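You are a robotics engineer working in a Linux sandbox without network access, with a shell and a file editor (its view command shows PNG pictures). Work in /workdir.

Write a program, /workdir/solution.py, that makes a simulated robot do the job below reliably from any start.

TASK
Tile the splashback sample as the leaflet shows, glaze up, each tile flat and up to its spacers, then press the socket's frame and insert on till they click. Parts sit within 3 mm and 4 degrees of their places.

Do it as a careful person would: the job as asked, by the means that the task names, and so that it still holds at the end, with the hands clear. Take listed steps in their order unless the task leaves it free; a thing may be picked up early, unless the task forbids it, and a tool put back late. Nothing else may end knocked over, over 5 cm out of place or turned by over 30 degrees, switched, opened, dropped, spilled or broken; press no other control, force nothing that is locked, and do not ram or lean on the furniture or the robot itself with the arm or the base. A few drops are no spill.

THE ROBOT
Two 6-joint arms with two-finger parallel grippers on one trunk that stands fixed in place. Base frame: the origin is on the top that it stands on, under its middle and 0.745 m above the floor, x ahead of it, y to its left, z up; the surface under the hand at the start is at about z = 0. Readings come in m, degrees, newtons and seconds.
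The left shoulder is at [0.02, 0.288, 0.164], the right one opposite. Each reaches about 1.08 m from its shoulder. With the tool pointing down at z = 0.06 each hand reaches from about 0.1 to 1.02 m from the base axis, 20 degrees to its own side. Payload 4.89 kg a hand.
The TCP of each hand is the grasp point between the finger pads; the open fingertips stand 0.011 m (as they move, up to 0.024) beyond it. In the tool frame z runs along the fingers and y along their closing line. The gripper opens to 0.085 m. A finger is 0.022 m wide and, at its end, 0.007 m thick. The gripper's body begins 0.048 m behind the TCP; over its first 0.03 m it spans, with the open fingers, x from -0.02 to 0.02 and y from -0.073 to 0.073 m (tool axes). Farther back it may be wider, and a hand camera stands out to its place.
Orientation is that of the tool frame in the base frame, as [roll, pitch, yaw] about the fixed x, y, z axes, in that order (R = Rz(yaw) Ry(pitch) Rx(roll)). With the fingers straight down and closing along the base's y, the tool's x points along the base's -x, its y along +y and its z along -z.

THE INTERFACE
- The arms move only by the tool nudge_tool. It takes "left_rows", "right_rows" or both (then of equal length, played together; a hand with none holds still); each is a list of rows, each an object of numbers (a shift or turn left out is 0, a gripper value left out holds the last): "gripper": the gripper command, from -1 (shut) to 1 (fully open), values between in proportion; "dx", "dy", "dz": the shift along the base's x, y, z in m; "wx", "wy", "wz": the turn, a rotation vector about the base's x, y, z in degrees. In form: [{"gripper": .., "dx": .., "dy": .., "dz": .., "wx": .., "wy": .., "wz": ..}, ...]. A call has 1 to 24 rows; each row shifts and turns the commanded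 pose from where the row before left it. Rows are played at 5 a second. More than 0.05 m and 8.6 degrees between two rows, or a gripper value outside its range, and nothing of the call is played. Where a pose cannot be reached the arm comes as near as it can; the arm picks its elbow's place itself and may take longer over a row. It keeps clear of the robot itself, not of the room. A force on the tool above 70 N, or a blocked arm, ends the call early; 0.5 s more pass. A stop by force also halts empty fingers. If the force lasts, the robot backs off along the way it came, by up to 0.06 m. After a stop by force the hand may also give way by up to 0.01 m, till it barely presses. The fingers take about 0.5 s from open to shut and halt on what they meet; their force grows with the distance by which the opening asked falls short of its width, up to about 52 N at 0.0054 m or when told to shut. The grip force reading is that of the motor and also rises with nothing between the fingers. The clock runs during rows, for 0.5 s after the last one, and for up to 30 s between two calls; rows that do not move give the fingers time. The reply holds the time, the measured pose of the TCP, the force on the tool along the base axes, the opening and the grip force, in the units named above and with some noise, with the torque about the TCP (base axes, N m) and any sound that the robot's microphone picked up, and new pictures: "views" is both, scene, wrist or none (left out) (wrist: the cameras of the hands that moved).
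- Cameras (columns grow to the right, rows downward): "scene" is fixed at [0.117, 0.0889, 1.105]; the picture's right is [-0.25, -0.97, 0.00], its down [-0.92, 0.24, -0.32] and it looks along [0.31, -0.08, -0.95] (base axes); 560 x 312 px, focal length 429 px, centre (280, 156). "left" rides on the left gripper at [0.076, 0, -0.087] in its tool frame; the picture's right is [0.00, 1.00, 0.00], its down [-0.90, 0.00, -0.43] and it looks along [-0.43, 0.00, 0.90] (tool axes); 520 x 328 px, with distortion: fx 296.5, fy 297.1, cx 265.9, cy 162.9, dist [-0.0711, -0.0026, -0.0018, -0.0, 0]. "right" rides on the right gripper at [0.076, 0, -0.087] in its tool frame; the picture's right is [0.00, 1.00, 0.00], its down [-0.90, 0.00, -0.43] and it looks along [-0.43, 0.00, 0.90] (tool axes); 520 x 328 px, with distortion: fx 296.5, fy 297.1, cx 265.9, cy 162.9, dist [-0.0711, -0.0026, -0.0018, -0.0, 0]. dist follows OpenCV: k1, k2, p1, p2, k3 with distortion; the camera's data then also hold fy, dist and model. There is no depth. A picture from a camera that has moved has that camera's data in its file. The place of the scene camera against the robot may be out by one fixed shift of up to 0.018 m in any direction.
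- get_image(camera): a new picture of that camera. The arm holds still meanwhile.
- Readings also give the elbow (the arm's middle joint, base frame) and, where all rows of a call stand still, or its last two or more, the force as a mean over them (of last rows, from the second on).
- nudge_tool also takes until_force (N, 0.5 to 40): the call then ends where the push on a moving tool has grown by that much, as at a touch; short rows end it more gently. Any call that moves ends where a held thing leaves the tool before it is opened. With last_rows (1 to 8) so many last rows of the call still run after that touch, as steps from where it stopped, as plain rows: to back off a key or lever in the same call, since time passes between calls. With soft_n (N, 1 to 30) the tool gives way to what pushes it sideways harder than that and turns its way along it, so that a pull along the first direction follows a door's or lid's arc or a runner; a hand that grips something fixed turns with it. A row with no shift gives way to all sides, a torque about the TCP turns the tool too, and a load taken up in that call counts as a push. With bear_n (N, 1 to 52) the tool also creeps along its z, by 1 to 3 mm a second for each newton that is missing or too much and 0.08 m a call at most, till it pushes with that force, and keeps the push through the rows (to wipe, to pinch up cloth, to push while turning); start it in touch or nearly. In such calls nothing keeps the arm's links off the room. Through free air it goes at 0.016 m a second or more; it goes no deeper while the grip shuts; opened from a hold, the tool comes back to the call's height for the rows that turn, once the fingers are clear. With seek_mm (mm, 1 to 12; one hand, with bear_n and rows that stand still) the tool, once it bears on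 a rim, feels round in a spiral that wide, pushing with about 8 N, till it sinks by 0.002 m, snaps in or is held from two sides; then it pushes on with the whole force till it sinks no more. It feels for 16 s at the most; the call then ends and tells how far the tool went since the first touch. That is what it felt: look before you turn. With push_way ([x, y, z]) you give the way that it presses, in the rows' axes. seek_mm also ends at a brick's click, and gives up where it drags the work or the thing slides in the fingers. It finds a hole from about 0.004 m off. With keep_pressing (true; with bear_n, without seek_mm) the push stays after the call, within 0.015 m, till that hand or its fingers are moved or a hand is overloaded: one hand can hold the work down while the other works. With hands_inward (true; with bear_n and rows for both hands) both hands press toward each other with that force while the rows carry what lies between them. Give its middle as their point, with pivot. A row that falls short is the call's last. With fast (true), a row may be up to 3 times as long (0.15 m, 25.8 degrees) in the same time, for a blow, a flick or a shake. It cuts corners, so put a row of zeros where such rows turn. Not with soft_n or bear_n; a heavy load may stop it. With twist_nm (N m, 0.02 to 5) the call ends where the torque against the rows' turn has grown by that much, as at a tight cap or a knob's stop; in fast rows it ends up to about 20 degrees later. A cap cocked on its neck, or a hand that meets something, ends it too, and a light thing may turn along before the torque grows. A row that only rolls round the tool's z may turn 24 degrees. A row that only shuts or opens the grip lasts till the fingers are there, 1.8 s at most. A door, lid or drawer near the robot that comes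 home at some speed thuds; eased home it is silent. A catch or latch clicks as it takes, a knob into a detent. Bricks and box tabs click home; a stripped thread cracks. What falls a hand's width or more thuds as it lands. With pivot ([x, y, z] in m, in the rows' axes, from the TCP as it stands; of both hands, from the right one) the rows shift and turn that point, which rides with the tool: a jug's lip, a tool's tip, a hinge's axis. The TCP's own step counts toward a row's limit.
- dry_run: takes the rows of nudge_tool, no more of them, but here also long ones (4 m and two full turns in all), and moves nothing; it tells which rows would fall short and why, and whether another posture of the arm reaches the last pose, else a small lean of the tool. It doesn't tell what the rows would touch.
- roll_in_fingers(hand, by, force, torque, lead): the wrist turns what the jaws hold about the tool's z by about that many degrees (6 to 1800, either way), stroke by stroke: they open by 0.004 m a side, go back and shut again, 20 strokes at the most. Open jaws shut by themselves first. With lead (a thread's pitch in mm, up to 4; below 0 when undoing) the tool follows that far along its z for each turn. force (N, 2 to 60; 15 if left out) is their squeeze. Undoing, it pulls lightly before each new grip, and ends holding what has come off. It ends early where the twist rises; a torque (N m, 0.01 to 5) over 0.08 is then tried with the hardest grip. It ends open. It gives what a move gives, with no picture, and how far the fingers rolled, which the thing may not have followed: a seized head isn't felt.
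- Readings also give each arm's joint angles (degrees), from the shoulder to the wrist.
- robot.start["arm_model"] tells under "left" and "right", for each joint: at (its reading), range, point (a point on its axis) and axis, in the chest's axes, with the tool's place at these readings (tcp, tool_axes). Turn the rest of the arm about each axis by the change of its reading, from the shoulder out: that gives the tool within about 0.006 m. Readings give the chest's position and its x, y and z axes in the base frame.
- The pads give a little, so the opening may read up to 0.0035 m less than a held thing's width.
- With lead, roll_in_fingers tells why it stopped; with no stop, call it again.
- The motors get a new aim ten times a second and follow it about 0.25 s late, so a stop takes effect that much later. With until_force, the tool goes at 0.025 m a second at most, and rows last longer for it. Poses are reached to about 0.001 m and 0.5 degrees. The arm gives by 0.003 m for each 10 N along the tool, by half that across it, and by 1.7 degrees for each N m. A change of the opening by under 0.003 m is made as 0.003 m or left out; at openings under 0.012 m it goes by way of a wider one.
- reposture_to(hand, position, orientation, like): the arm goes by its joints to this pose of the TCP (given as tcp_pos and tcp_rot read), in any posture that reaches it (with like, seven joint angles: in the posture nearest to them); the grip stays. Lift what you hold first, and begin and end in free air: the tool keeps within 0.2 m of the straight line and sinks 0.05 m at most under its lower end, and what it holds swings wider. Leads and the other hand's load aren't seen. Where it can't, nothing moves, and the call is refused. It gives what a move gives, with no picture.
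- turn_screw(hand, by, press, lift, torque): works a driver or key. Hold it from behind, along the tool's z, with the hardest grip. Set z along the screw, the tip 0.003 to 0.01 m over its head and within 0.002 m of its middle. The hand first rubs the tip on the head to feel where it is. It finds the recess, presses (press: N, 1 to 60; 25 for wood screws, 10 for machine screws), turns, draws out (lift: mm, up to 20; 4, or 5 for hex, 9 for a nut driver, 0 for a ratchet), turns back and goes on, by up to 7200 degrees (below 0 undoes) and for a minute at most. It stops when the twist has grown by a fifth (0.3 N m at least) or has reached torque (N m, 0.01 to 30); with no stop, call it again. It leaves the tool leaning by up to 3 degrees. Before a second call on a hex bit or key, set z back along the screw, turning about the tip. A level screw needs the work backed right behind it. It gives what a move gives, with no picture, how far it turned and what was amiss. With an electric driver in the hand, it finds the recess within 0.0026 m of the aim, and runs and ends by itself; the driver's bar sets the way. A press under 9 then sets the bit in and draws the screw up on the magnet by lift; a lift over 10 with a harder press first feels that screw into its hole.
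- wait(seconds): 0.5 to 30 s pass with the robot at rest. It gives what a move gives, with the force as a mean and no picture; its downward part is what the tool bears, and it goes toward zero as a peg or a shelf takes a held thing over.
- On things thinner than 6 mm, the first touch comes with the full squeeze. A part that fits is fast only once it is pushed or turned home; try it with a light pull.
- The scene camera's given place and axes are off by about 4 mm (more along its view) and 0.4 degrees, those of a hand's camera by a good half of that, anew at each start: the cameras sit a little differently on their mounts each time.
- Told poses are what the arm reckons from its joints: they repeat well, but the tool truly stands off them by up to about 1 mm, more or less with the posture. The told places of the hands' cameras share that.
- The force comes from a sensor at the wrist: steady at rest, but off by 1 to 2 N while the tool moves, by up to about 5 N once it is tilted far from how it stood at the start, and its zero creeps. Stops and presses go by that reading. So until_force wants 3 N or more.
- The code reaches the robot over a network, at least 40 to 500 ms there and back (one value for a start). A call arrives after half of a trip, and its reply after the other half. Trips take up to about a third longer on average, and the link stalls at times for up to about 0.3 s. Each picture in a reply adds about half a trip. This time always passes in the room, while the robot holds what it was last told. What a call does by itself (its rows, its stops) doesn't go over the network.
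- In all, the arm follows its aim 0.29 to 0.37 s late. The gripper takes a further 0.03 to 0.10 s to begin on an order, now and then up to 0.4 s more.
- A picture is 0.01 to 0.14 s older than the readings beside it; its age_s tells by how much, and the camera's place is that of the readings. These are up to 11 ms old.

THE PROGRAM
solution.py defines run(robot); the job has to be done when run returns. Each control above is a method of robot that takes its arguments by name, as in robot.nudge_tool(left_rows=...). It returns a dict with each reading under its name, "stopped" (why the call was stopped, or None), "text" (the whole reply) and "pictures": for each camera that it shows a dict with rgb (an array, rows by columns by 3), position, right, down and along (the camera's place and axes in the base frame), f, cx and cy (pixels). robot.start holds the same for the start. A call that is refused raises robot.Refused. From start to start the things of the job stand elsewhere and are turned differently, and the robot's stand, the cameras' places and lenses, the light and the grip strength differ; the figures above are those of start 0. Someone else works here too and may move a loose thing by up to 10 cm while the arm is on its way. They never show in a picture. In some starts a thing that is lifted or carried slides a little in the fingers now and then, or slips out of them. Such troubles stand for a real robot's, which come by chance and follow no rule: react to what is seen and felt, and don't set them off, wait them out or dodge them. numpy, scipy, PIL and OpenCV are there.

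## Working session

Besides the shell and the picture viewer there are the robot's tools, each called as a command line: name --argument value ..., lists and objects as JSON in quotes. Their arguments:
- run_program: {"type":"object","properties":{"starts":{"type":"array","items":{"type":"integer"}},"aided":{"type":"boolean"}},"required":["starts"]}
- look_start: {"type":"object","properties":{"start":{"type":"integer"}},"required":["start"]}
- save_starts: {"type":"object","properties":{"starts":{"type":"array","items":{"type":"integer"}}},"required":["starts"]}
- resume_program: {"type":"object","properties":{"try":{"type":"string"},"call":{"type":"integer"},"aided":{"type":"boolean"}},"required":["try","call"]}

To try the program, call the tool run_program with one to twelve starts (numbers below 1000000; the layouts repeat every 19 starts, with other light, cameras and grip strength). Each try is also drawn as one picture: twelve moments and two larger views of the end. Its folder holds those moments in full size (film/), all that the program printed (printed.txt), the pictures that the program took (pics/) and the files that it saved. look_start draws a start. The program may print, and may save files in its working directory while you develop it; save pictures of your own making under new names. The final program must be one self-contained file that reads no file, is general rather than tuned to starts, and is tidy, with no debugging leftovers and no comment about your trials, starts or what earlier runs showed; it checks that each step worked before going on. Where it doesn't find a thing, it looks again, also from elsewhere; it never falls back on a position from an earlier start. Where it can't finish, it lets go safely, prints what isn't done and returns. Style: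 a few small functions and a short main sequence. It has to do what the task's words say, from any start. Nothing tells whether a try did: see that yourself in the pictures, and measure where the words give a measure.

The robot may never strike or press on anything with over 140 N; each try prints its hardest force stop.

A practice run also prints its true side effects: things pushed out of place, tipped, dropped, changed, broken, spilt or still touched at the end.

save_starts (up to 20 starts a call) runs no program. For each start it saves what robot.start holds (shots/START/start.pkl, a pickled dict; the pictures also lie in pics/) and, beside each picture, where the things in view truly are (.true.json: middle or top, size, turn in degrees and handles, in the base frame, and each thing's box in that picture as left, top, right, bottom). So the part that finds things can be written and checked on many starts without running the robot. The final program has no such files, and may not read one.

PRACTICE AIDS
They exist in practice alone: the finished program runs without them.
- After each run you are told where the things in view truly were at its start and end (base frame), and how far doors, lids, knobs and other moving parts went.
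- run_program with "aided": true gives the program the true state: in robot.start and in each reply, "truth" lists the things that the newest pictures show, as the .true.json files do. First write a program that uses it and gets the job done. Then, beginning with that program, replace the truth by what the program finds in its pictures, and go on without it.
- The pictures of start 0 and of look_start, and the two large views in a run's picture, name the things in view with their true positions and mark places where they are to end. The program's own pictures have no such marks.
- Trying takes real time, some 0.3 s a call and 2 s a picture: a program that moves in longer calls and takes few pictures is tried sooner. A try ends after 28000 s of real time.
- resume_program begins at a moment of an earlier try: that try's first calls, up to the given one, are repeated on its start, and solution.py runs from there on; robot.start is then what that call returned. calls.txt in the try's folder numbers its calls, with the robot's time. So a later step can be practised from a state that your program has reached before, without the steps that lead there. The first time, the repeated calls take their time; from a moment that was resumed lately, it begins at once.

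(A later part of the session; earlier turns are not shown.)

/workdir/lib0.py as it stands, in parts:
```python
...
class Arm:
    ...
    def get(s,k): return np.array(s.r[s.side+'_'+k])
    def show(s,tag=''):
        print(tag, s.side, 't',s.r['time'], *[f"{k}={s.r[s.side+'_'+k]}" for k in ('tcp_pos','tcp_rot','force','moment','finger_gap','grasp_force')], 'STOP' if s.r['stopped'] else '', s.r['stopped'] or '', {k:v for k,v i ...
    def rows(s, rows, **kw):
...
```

```bash
cd /workdir; ls runs/003_start0 runs/003_start0/*/; cat runs/003_start0/printed.txt | cut -c1-330 | head -50; head -20 runs/003_start0/calls.txt | cut -c1-200
```

```text
runs/003_start0:
box.pkl
calls.txt
film
film.png
frame.pkl
insert.pkl
insertside.pkl
leaf.pkl
leafB0.pkl
leafB1.pkl
leafB2.pkl
leafB3.pkl
leafT0.pkl
leafT1.pkl
pics
printed.txt
side.pkl
solution.py
tiles.pkl
tileside.pkl
wall.pkl
wall90.pkl
wallL.pkl

runs/003_start0/film/:
00_0s.png
01_5s.png
02_5s.png
03_12s.png
04_17s.png
05_23s.png
06_23s.png
07_28s.png
08_34s.png
09_37s.png
10_37s.png
11_38s.png

runs/003_start0/pics/:
000_left.json
000_left.png
000_right.json
000_right.png
000_scene.json
000_scene.png
002_left.json
002_left.png
004_left.json
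004_left.png
007_left.json
007_left.png
009_left.json
009_left.png
011_left.json
011_left.png
013_left.json
013_left.png
016_left.json
016_left.png
018_left.json
018_left.png
020_left.json
020_left.png
023_left.json
023_left.png
025_left.json
025_left.png
027_left.json
027_left.png
030_left.json
030_left.png
032_left.json
032_left.png
035_left.json
035_left.png
040_right.json
040_right.png
042_right.json
042_right.png
043_scene.json
043_scene.png
 left t 1.3 tcp_pos=[0.4496, 0.0995, 0.2997] tcp_rot=[-180.0, 15.0, -179.9] force=[0.5, -1.0, 0.8] moment=[0.2, 0.11, 0.02] finger_gap=0.0853 grasp_force=0.1   {"left joints allow a turn about the tool's z of": [200.0, -140.0]}
time: 1.3
left_tcp_pos: [0.4496, 0.0995, 0.2997]
left_tcp_rot: [-180.0, 15.0, -179.9]
left_force: [0.5, -1.0, 0.8]
left_moment: [0.2, 0.11, 0.02]
left_finger_gap: 0.0853
left_grasp_force: 0.1
left_joint angles: [27.4, -5.9, 0.0, 107.1, 114.5, 96.8, 26.7]
left_elbow: [0.0178, 0.434, 0.587]
right_tcp_pos: [0.5543, -0.3669, 0.3138]
right_tcp_rot: [-179.8, 0.1, -179.9]
right_force: [0.6, -0.1, -0.2]
right_moment: [0.03, 0.08, 0.0]
right_finger_gap: 0.0853
right_grasp_force: 0.1
right_joint angles: [-9.4, -1.6, 0.0, 96.5, 95.0, 90.2, -9.6]
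right_elbow: [0.0488, -0.4109, 0.5888]
left joints allow a turn about the tool's z of: [200.0, -140.0]
chest position: [-0.0, 0.0, 0.164]
chest axes: [[1.0, 0.0001, 0.0], [-0.0001, 1.0, 0.0], [0.0, 0.0, 1.0]]
 left t 3.4 tcp_pos=[0.5602, 0.1998, 0.2348] tcp_rot=[-179.8, 14.7, -179.9] force=[-0.7, -0.7, 1.3] moment=[0.13, -0.08, 0.01] finger_gap=0.0853 grasp_force=0.1   {"left joints allow a turn about the tool's z of": [180.0, -160.0]}
 left t 5.4 tcp_pos=[0.5596, -0.0004, 0.2348] tcp_rot=[179.9, 14.7, -179.9] force=[0.5, -1.0, -0.3] moment=[0.2, 0.07, 0.01] finger_gap=0.0853 grasp_force=0.1   {"left joints allow a turn about the tool's z of": [200.0, -140.0]}
 left t 7.0 tcp_pos=[0.5349, -0.0504, 0.1306] tcp_rot=[179.8, 10.0, 179.7] force=[-0.2, 0.5, 1.2] moment=[-0.03, 0.0, -0.03] finger_gap=0.0853 grasp_force=0.1   {"left joints allow a turn about the tool's z of": [210.0, -140.0]}
 left t 8.6 tcp_pos=[0.5354, 0.0499, 0.13] tcp_rot=[-179.9, 10.0, 179.7] force=[-0.1, 0.2, 0.7] moment=[0.02, -0.02, -0.04] finger_gap=0.0853 grasp_force=0.1   {"left joints allow a turn about the tool's z of": [200.0, -140.0]}
 left t 10.2 tcp_pos=[0.5349, 0.1497, 0.13] tcp_rot=[-179.9, 10.0, 179.7] force=[-0.3, -0.5, 0.4] moment=[0.1, -0.08, 0.02] finger_gap=0.0853 grasp_force=0.0   {"left joints allow a turn about the tool's z of": [190.0, -150.0]}
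 left t 11.8 tcp_pos=[0.5349, 0.2495, 0.1306] tcp_rot=[-179.9, 10.0, 179.7] force=[0.3, -1.4, 0.3] moment=[0.23, 0.02, 0.01] finger_gap=0.0853 grasp_force=0.0   {"left joints allow a turn about the tool's z of": [180.0, -170.0]}
 left t 14.2 tcp_pos=[0.3803, 0.06, 0.2206] tcp_rot=[179.9, -24.9, 179.9] force=[0.1, -1.2, -0.7] moment=[0.08, 0.0, -0.08] finger_gap=0.0853 grasp_force=0.0   {"left joints allow a turn about the tool's z of": [200.0, -150.0]}
 left t 15.8 tcp_pos=[0.4005, 0.0601, 0.1306] tcp_rot=[-179.9, -10.3, 179.7] force=[-0.8, -0.7, -0.4] moment=[0.06, -0.14, -0.01] finger_gap=0.0853 grasp_force=0.0   {"left joints allow a turn about the tool's z of": [200.0, -140.0]}
 left t 17.4 tcp_pos=[0.4003, 0.1598, 0.1306] tcp_rot=[-179.7, -10.1, 179.7] force=[-0.1, -0.5, -0.2] moment=[0.03, -0.06, -0.02] finger_gap=0.0853 grasp_force=0.1   {"left joints allow a turn about the tool's z of": [190.0, -150.0]}
 left t 19.4 tcp_pos=[0.3005, 0.1996, 0.1003] tcp_rot=[-180.0, 30.1, 179.9] force=[-0.4, -0.3, 1.2] moment=[0.12, 0.04, 0.0] finger_gap=0.0853 grasp_force=0.0   {"left joints allow a turn about the tool's z of": [200.0, -150.0]}
 left t 21.1 tcp_pos=[0.2564, 0.134, 0.0809] tcp_rot=[179.8, 0.1, 179.9] force=[0.0, -0.3, 0.5] moment=[0.05, -0.01, -0.02] finger_gap=0.0853 grasp_force=0.0   {"left joints allow a turn about the tool's z of": [200.0, -140.0]}
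 left t 22.7 tcp_pos=[0.2579, 0.2383, 0.0752] tcp_rot=[-180.0, 13.6, 179.7] force=[0.0, -0.4, 1.3] moment=[0.1, 0.03, -0.01] finger_gap=0.0853 grasp_force=0.0   {'left hand out of reach, approached as far as the arm can': "row 3 (row 3: the arm would meet the robot's body; short by 0.011 m and 1.0 degrees)", "left joints allow a
 left t 26.1 tcp_pos=[0.3879, 0.238, 0.2053] tcp_rot=[180.0, -16.4, 90.1] force=[0.5, -0.1, 0.4] moment=[-0.02, 0.05, 0.01] finger_gap=0.0853 grasp_force=0.2   {"left joints allow a turn about the tool's z of": [100.0, -240.0]}
[18.4, -10.4, 0.0, 120.6, 104.8, 105.6, -70.8]
 left t 28.3 tcp_pos=[0.4178, 0.0235, 0.2052] tcp_rot=[180.0, -16.6, 90.1] force=[0.2, 0.3, 0.5] moment=[-0.06, 0.02, 0.02] finger_gap=0.0853 grasp_force=0.1   {"left joints allow a turn about the tool's z of": [120.0, -220.0]}
[39.3, 13.7, 0.0, 94.3, 97.3, 102.7, -49.5]
 right t 33.7 tcp_pos=[0.2488, -0.1503, 0.1994] tcp_rot=[-180.0, -0.1, -90.1] force=[0.1, 0.1, 0.2] moment=[-0.01, 0.01, 0.0] finger_gap=0.0853 grasp_force=0.1   {"right joints allow a turn about the tool's z of": [230.0, -110.0]}
[31.1, -24.3, 0.0, 130.6, 106.2, 90.1, -58.8]
 right t 35.3 tcp_pos=[0.2103, -0.0741, 0.0894] tcp_rot=[179.9, 0.0, -90.1] force=[0.0, -0.1, -0.2] moment=[0.02, -0.02, 0.0] finger_gap=0.0853 grasp_force=0.0   {"right joints allow a turn about the tool's z of": [220.0, -130.0]}
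 right t 37.0 tcp_pos=[0.2102, -0.1166, 0.0701] tcp_rot=[179.9, 26.1, -90.0] force=[0.4, -0.4, -0.3] moment=[0.06, 0.07, 0.01] finger_gap=0.0853 grasp_force=0.1   {'right hand out of reach, approached as far as the arm can': "row 4 (row 4: the arm would meet the robot's body; short by 0.011 m and 6.0 degrees)", "right joints all
taken
[{'name': 'sample wall block', 'centre': [0.428, 0.06, 0.04], 'size': [0.33, 0.184, 0.057], 'yaw': -90.0, 'tilt': 0, 'foot_top_z': [0.011, 0.068]}, {'name': 'right corner cut tile', 'centre': [0.475, -0.245, 0.02], 'size': [0.15, 0.05, 0.008], 'yaw': -90.0, 'tilt': 0, 'foot_top_z': [0.016, 0.024]}, {'name': 'whole tile', 'centre
1 1.3 s nudge_tool
2 1.5 s get_image
3 3.4 s nudge_tool
4 3.5 s get_image
5 5.4 s nudge_tool
6 5.5 s get_image
7 7.0 s nudge_tool
8 7.2 s get_image
9 8.6 s nudge_tool
10 8.8 s get_image
11 10.2 s nudge_tool
12 10.3 s get_image
13 11.8 s nudge_tool
14 11.9 s get_image
15 14.2 s nudge_tool
16 14.3 s get_image
17 15.8 s nudge_tool
18 15.9 s get_image
19 17.4 s nudge_tool
20 17.5 s get_image
```

```bash
cd /workdir; cat > mont.py <<'EOF'
import sys,cv2,numpy as np,pickle
# mont.py out cols scale rot files...
out,cols,sc,rot=sys.argv[1],int(sys.argv[2]),float(sys.argv[3]),int(sys.argv[4])
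L=[]
for f in sys.argv[5:]:
    if f.endswith('.pkl'):
        im=list(pickle.load(open(f,'rb'))['pictures'].values())[0]['rgb'][:,:,::-1]
    else: im=cv2.imread(f)
    if rot: im=im[::-1,::-1]
    if L: im=cv2.resize(im,L[0].shape[1::-1],interpolation=cv2.INTER_CUBIC)
    else: im=cv2.resize(im,None,fx=sc,fy=sc,interpolation=cv2.INTER_CUBIC)
    cv2.putText(im,'/'.join(f.replace('pics/','').split('/')[-2:]),(3,14),0,0.45,(0,255,255),1)
    L.append(im)
while len(L)%cols: L.append(L[0]*0)
cv2.imwrite(out,np.vstack([np.hstack(L[i:i+cols]) for i in range(0,len(L),cols)]))
EOF
R=runs/003_start0; python3 mont.py v/a.png 2 1.9 1 $R/leaf.pkl $R/leafT0.pkl $R/leafT1.pkl $R/leafB0.pkl; python3 mont.py v/b.png 2 1.9 1 $R/leafB1.pkl $R/leafB3.pkl $R/wall.pkl $R/box.pkl;  python3 mont.py v/c.png 2 1.9 1 $R/wallL.pkl $R/side.pkl $R/frame.pkl $R/tileside.pkl; python3 mont.py v/d.png 2 1.9 1 $R/tiles.pkl $R/wall90.pkl $R/insert.pkl $R/insertside.pkl
```

```text
(no output)
```

View /workdir/v/a.png

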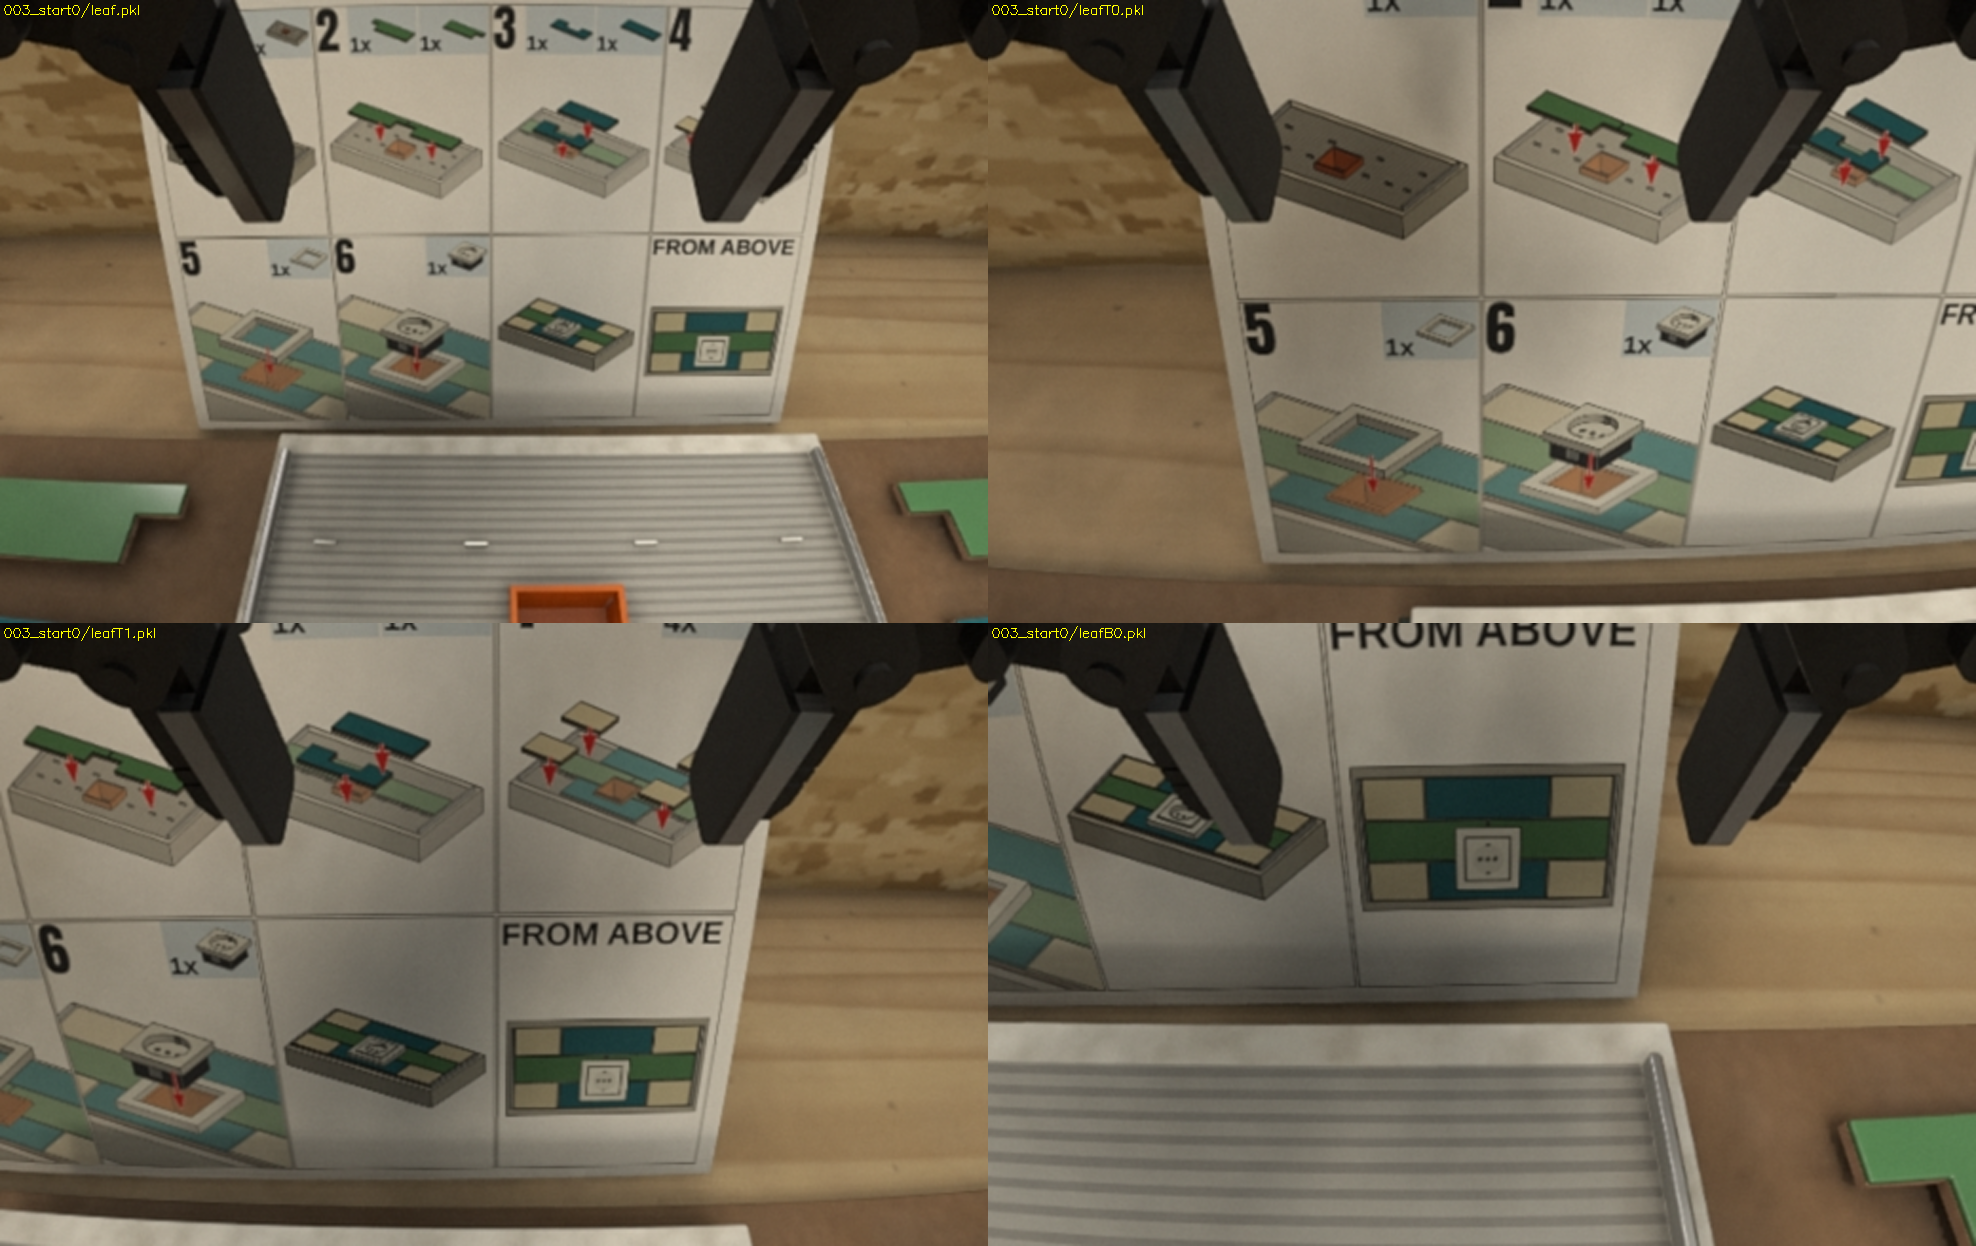

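View /workdir/v/b.png

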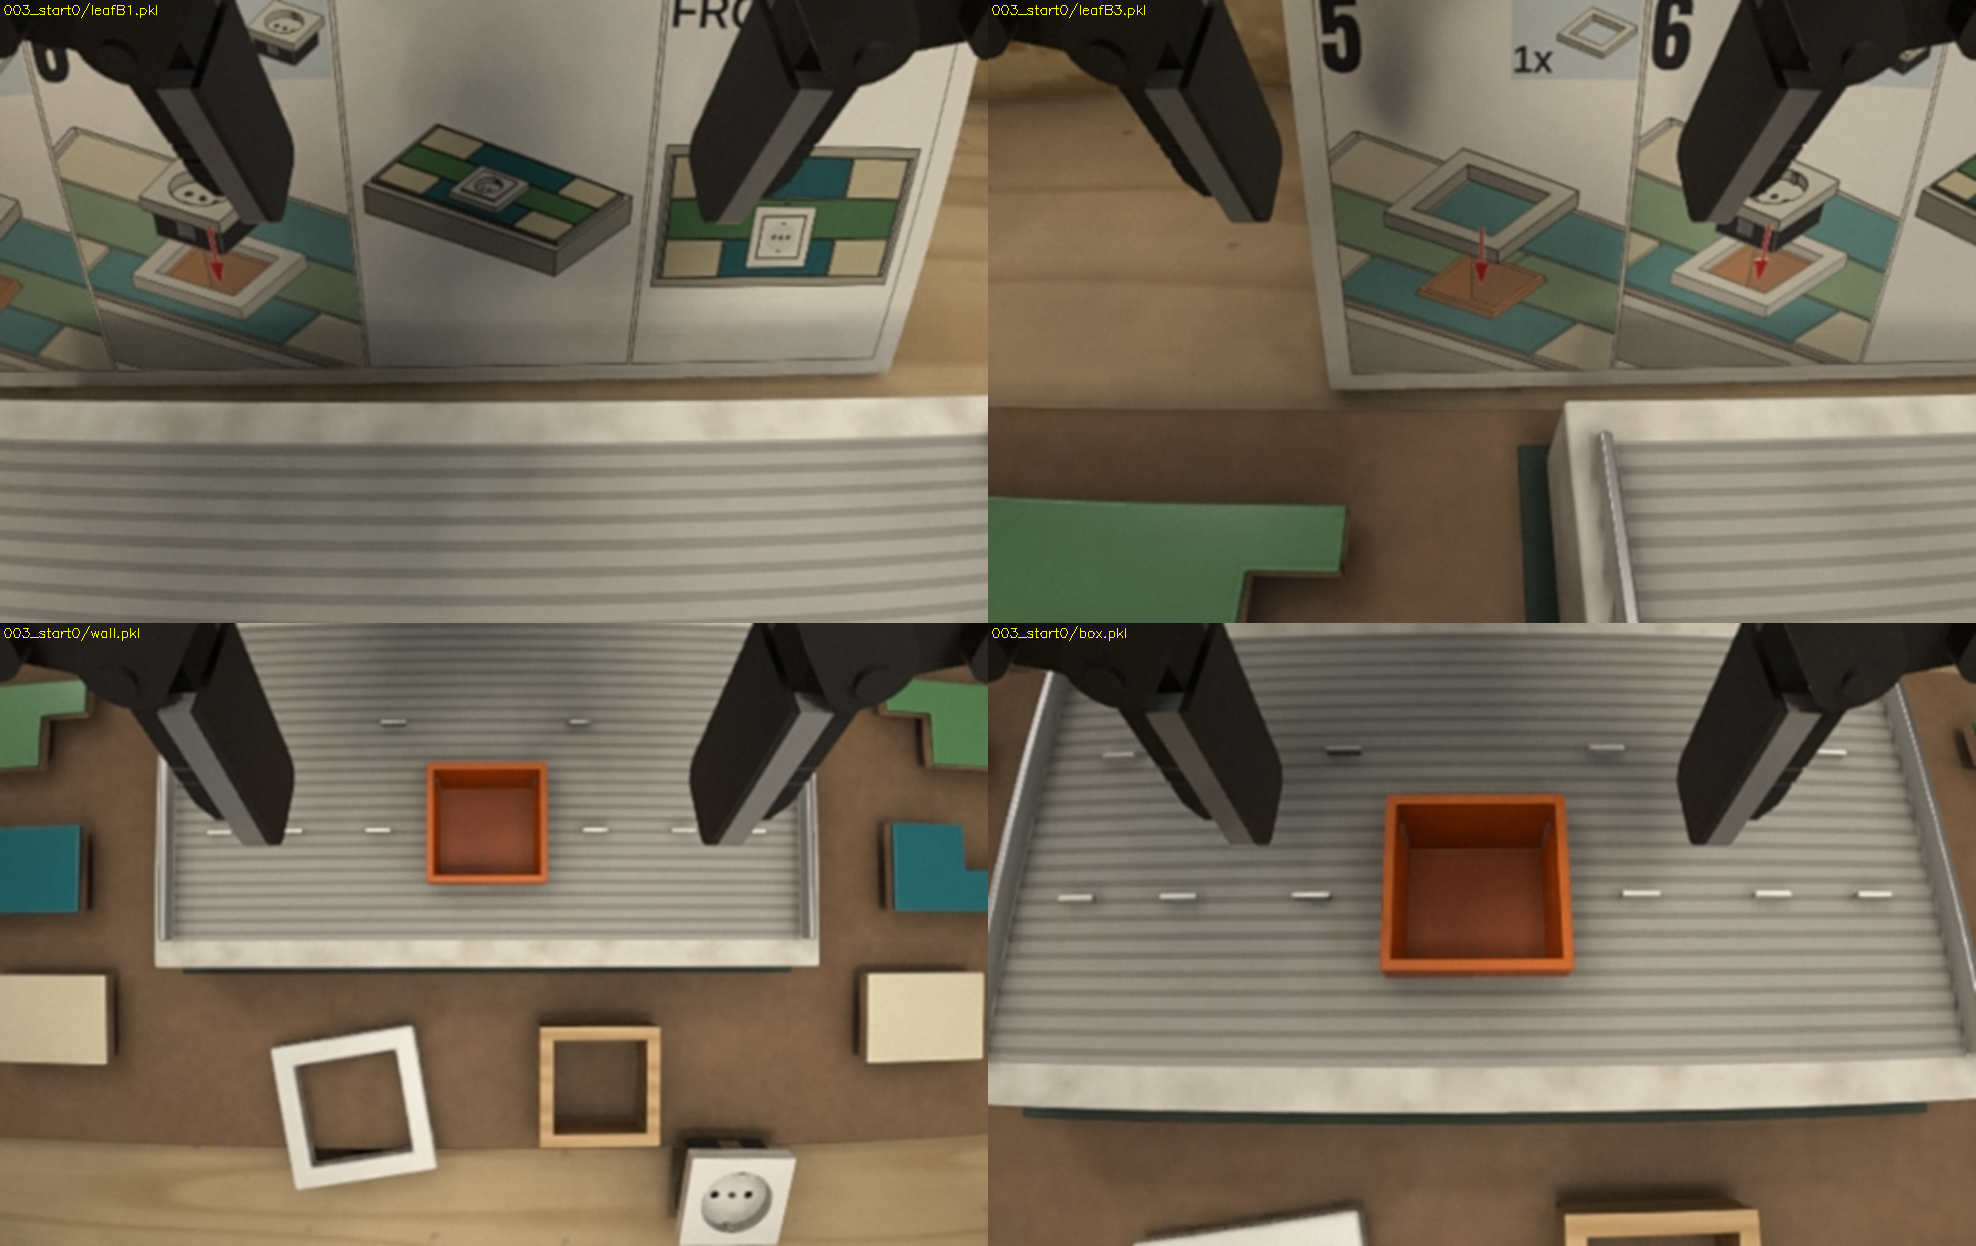

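View /workdir/v/c.png

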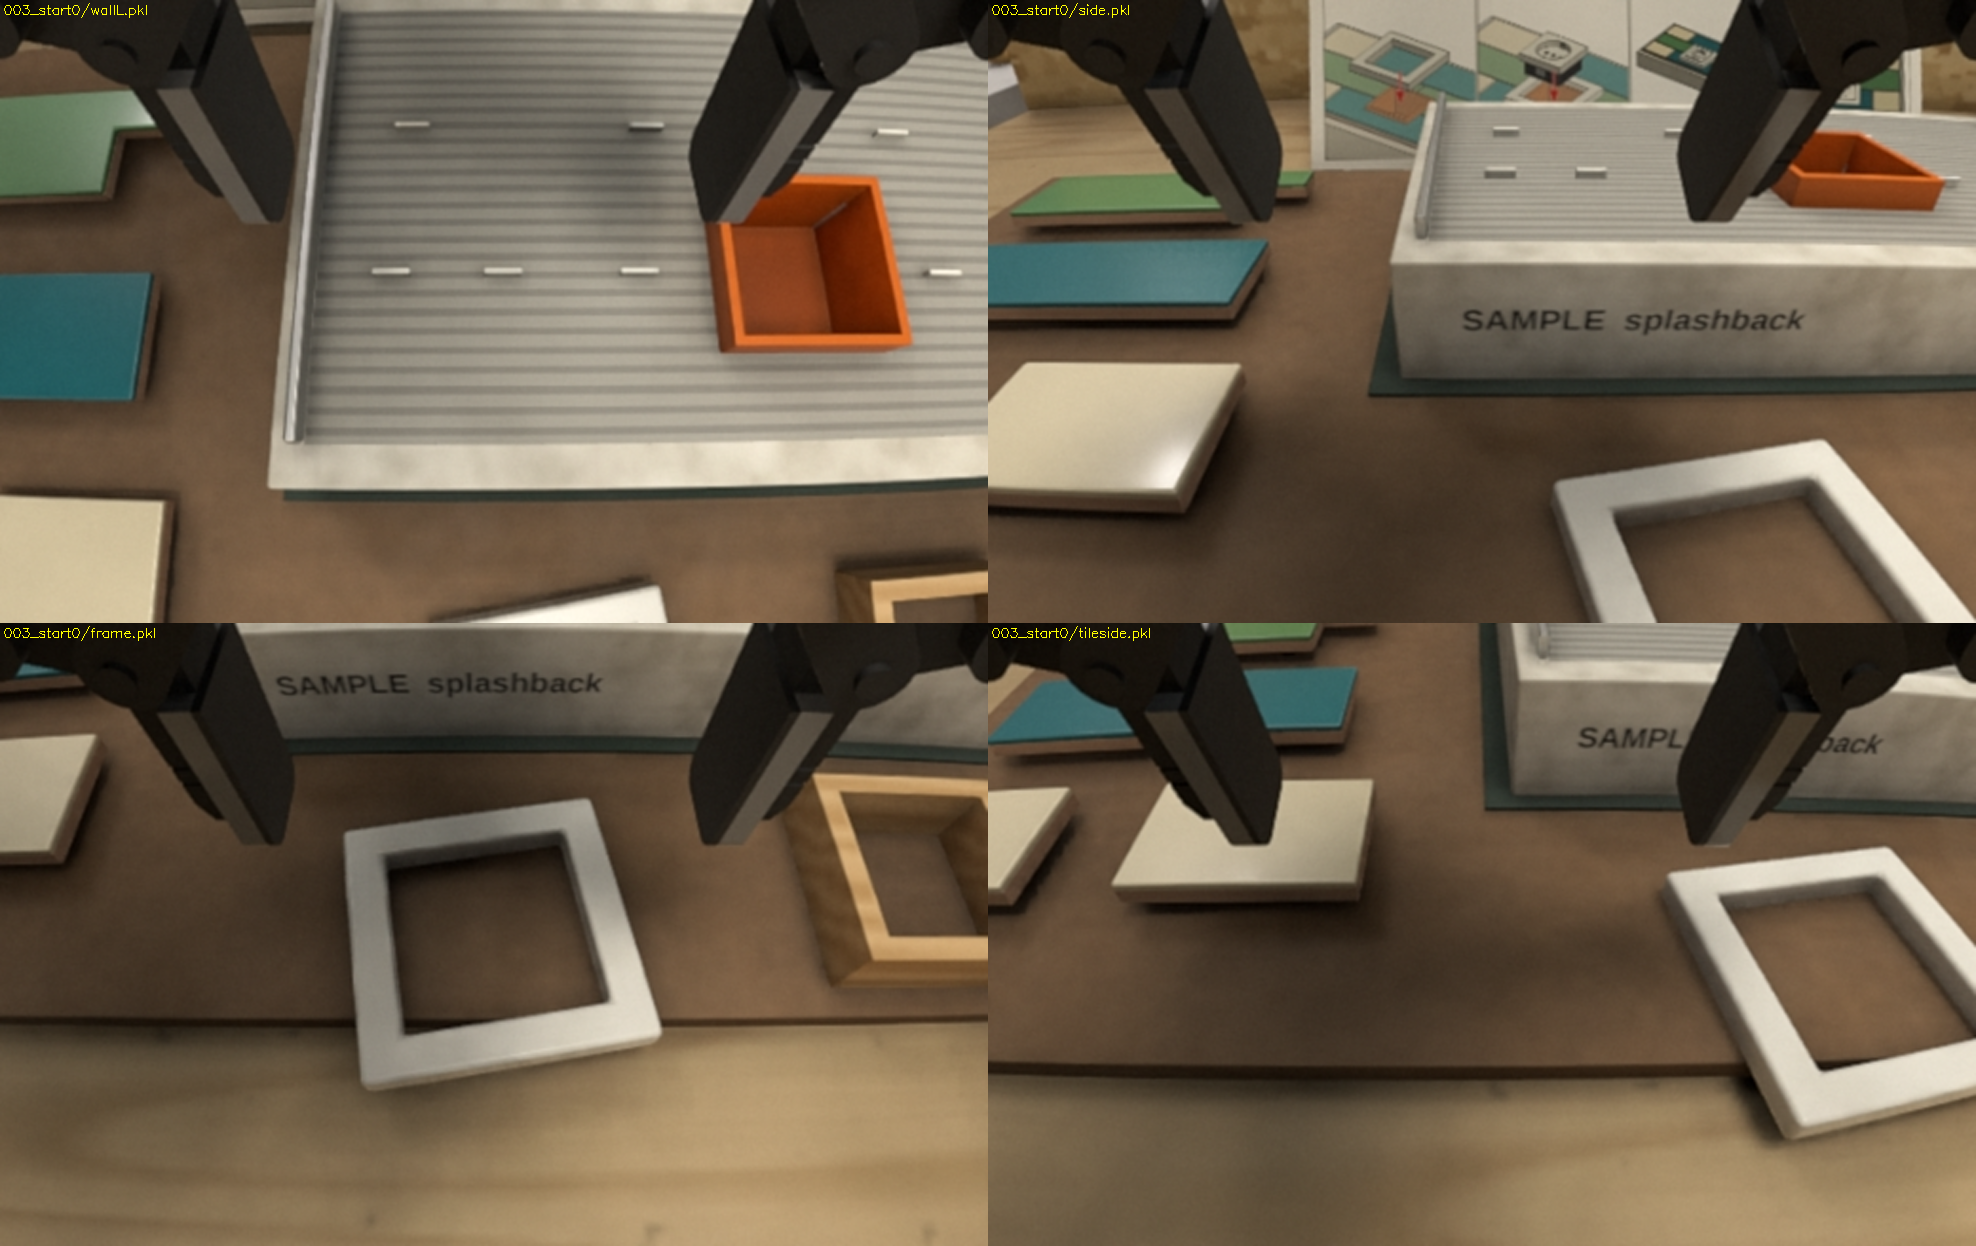

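View /workdir/v/d.png

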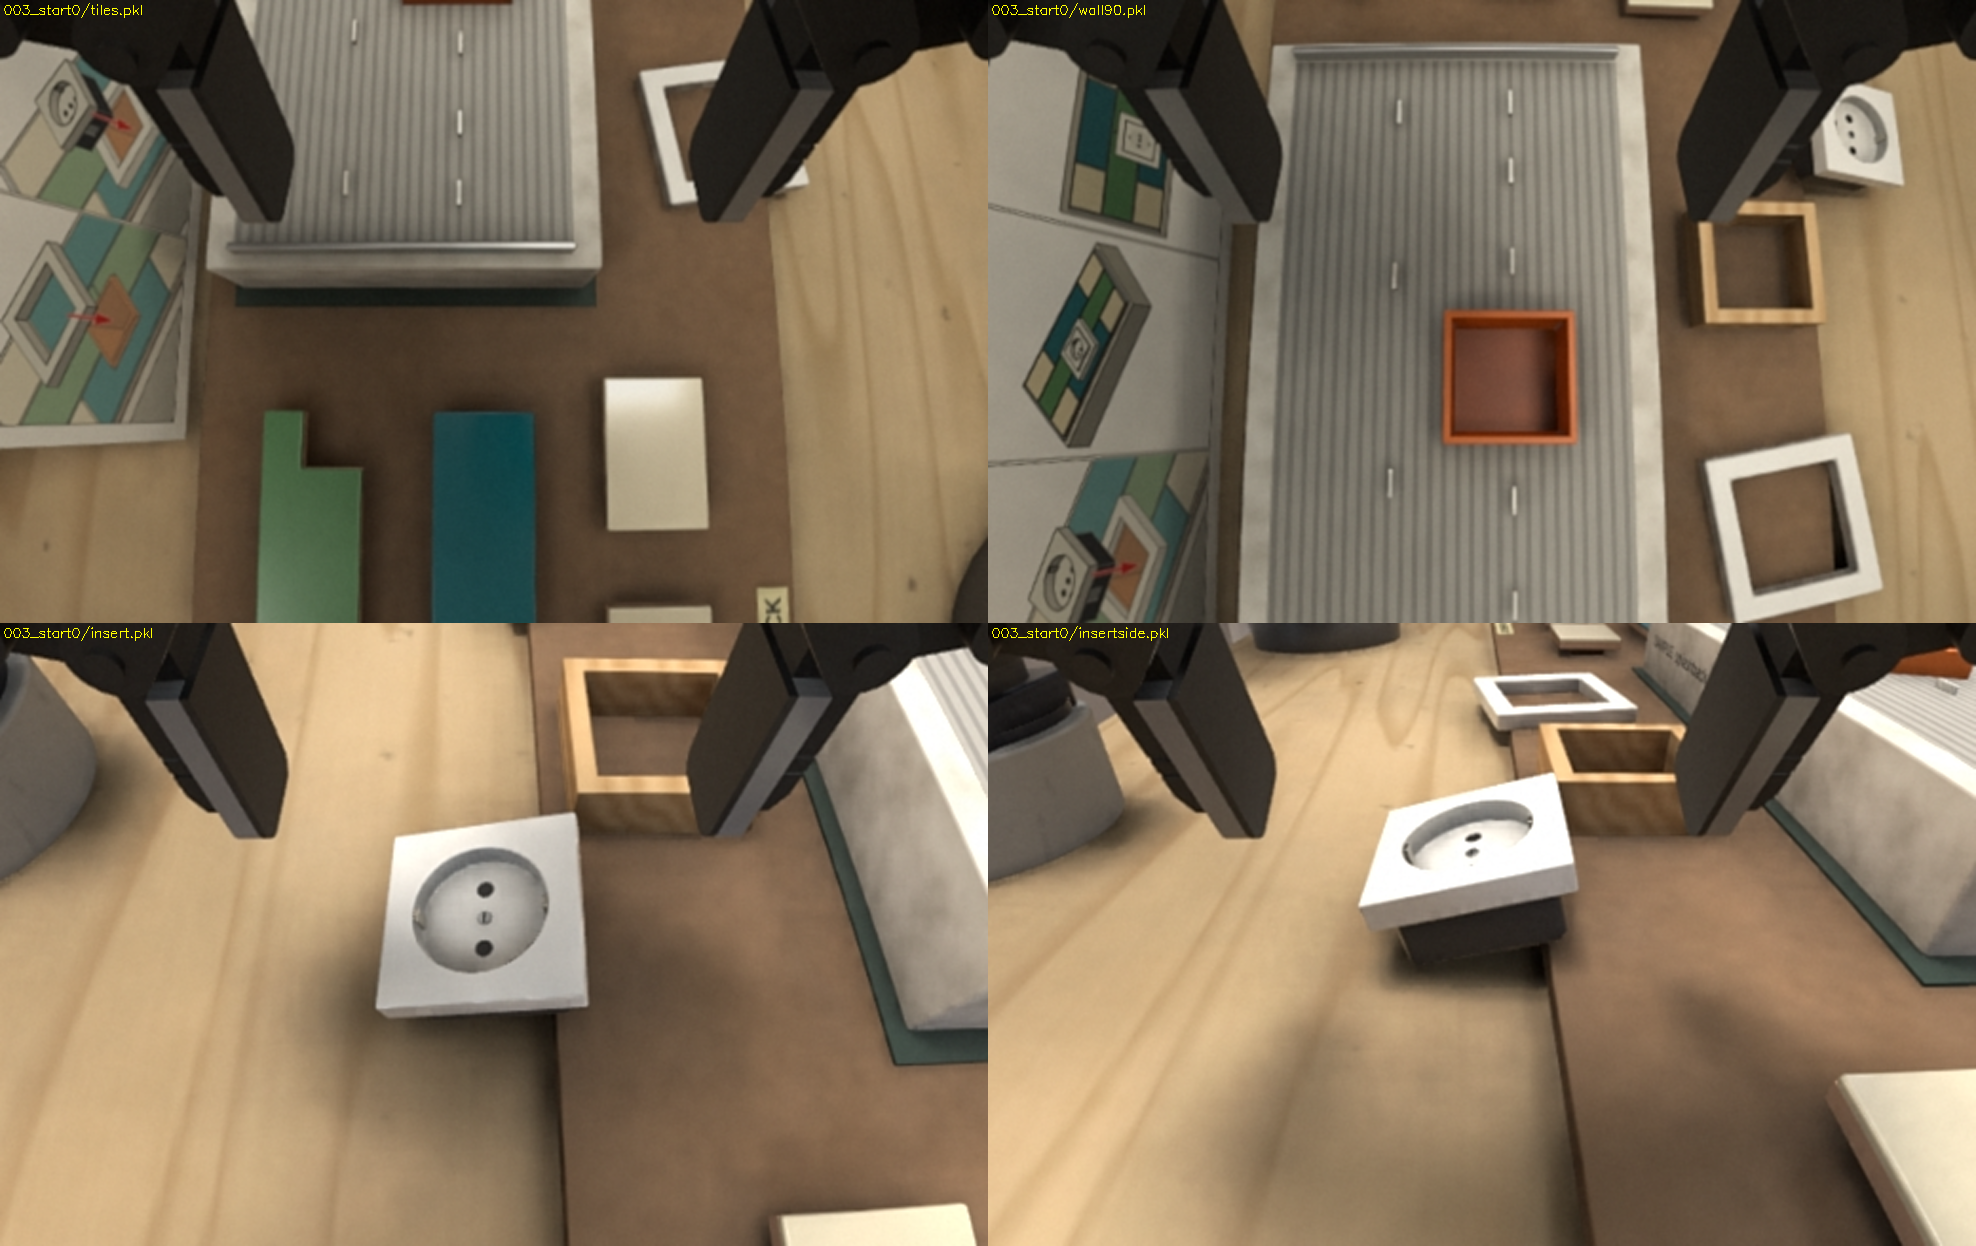

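```bash
cd /workdir; cat > vis0.py <<'EOF'
import numpy as np, cv2, pickle, json
def load(f):
    if f.endswith('.pkl'):
        r=pickle.load(open(f,'rb')); k,p=list(r['pictures'].items())[0]; return p
    p={k:(np.array(v) if isinstance(v,list) else v) for k,v in json.load(open(f[:-4]+'.json')).items()}
    p['rgb']=cv2.imread(f)[:,:,::-1].copy(); return p
def proj(p,X):
    X=np.asarray(X,float); M=np.array([p['right'],p['down'],p['along']])
    c=(X-p['position'])@M.T; x=c[...,0]/c[...,2]; y=c[...,1]/c[...,2]
    k1,k2,p1,p2,k3=p.get('dist',np.zeros(5)); r=x*x+y*y; s=1+k1*r+k2*r*r+k3*r**3
    return np.stack([p['f']*(x*s+2*p1*x*y+p2*(r+2*x*x))+p['cx'], p.get('fy',p['f'])*(y*s+p1*(r+2*y*y)+2*p2*x*y)+p['cy']],-1)
def ortho(p,c,z,hx,hy,res):
    xs=c[0]+np.arange(hx,-hx,-res); ys=c[1]+np.arange(hy,-hy,-res)
    X,Y=np.meshgrid(xs,ys,indexing='ij'); uv=proj(p,np.stack([X,Y,X*0+z],-1)).astype(np.float32)
    return cv2.remap(p['rgb'],uv[...,0],uv[...,1],cv2.INTER_CUBIC)
def tri(obs):
    from scipy.optimize import least_squares
    r=least_squares(lambda X:np.concatenate([proj(p,X)-uv for p,uv in obs]),[0.4,0.05,0.05]); return r.x,np.abs(r.fun).max()
EOF
python3 -c "
from vis0 import *
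R='runs/003_start0/'
r=pickle.load(open(R+'wall.pkl','rb')); print(r.keys(), r['text']); print({k:v for k,v in r['pictures']['left'].items() if k!='rgb'})
P={n:load(R+n+'.pkl') for n in 'wall box wallL side'.split()}
def m(u,v,ox,oy): return np.array([519.5-(u-ox+.5)/1.9,327.5-(v-oy+.5)/1.9])
def t(name,**k):
    off=dict(wall=(0,623),box=(988,623),wallL=(0,0),side=(988,0))
    X,e=tri([(P[n],m(*uv,*off[n])) for n,uv in k.items()]); print(name,np.round((X-[.428,.06,0])*1000,1),round(e,2))
t('box FL',wall=(427,883),box=(1381,972),wallL=(733,350),side=(1797,174))
t('box FR',wall=(548,883),box=(1574,972),wallL=(912,343),side=(1944,177))
t('box BR',wall=(547,763),box=(1564,796),wallL=(878,178),side=(1868,133))
t('wall FL',wall=(155,967),wallL=(268,488),side=(1390,264))
t('sp1',box=(1075,897),wallL=(391,271),side=(1500,170))
t('sp2',box=(1178,896),wallL=(503,270),side=(1591,170))
t('sp3',wall=(378,829),box=(1310,894),wallL=(640,270))
t('spb1',box=(1118,753),wallL=(412,123),side=(1506,128))
t('spb2',wall=(394,721),box=(1344,748),wallL=(647,124))
o=[ortho(P[n],(0.428,0.06),0.060,0.1,0.175,0.0002) for n in ('box',)]+[ortho(load(R+'wall90.pkl'),(0.428,0.06),0.060,0.1,0.175,0.0002)]
cv2.imwrite('v/a.png',np.vstack(o)[:,:,::-1])
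"
```

```text
dict_keys(['stopped', 'text', 'taken', 'truth', 'pictures']) taken
{'position': array([0.3485, 0.0603, 0.3317]), 'right': array([ 2.7e-03,  1.0e+00, -8.0e-04]), 'down': array([ 1.    , -0.0027,  0.0092]), 'along': array([ 9.2e-03, -9.0e-04, -1.0e+00]), 'f': 296.5, 'cx': 265.9, 'cy': 162.9, 'fy': 297.1, 'dist': array([-0.0711, -0.0026, -0.0018, -0.    ,  0.    ]), 'model': 'radial', 'age_s': 0.033}
box FL [-53.8  25.8  70.2] 1.24
box FR [-53.6 -30.3  71.2] 0.95
box BR [  2.  -31.4  71.1] 4.8
wall FL [-92.8 163.2  56.6] 0.68
sp1 [-27.  128.5  61.8] 1.52
sp2 [-27.   93.1  61.8] 1.36
sp3 [-27.1  49.9  63.9] 1.16
spb1 [ 26.5 123.2  62.5] 1.19
spb2 [26.2 42.5 63.1] 0.75
```

View /workdir/v/a.png

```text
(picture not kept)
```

```bash
cd /workdir; ls . runs; python3 -c "import cv2,scipy,numpy;print(cv2.__version__,scipy.__version__,numpy.__version__)"; python3 -c "import matplotlib" ; python3 -c "
import pickle
for i in range(20):
    p=pickle.load(open(f'shots/{i}/start.pkl','rb'))['pictures']
    print(i,[(p[c]['f'],p[c]['fy'],p[c]['cx'],p[c]['cy'],p[c]['dist'][0]) for c in ('left','right')]) if i<3 else 0
"; python3 mont.py v/a.png 5 0.7 1 $(for i in $(seq 0 19); do echo shots/$i/pics/000_left.png; done)
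```

```text
.:
lib0.py
mont.py
pics
runs
shots
solution.py
start0
v
vis0.py

runs:
002_start1
003_start0
4.12.0 1.16.1 2.3.5
0 [(296.5, 297.1, 265.9, 162.9, np.float64(-0.0711)), (296.5, 297.1, 265.9, 162.9, np.float64(-0.0711))]
1 [(296.5, 297.1, 265.9, 162.9, np.float64(-0.0711)), (296.5, 297.1, 265.9, 162.9, np.float64(-0.0711))]
2 [(296.5, 297.1, 265.9, 162.9, np.float64(-0.0711)), (296.5, 297.1, 265.9, 162.9, np.float64(-0.0711))]Traceback (most recent call last):
  File "<string>", line 1, in <module>
    import matplotlib
ModuleNotFoundError: No module named 'matplotlib'
```

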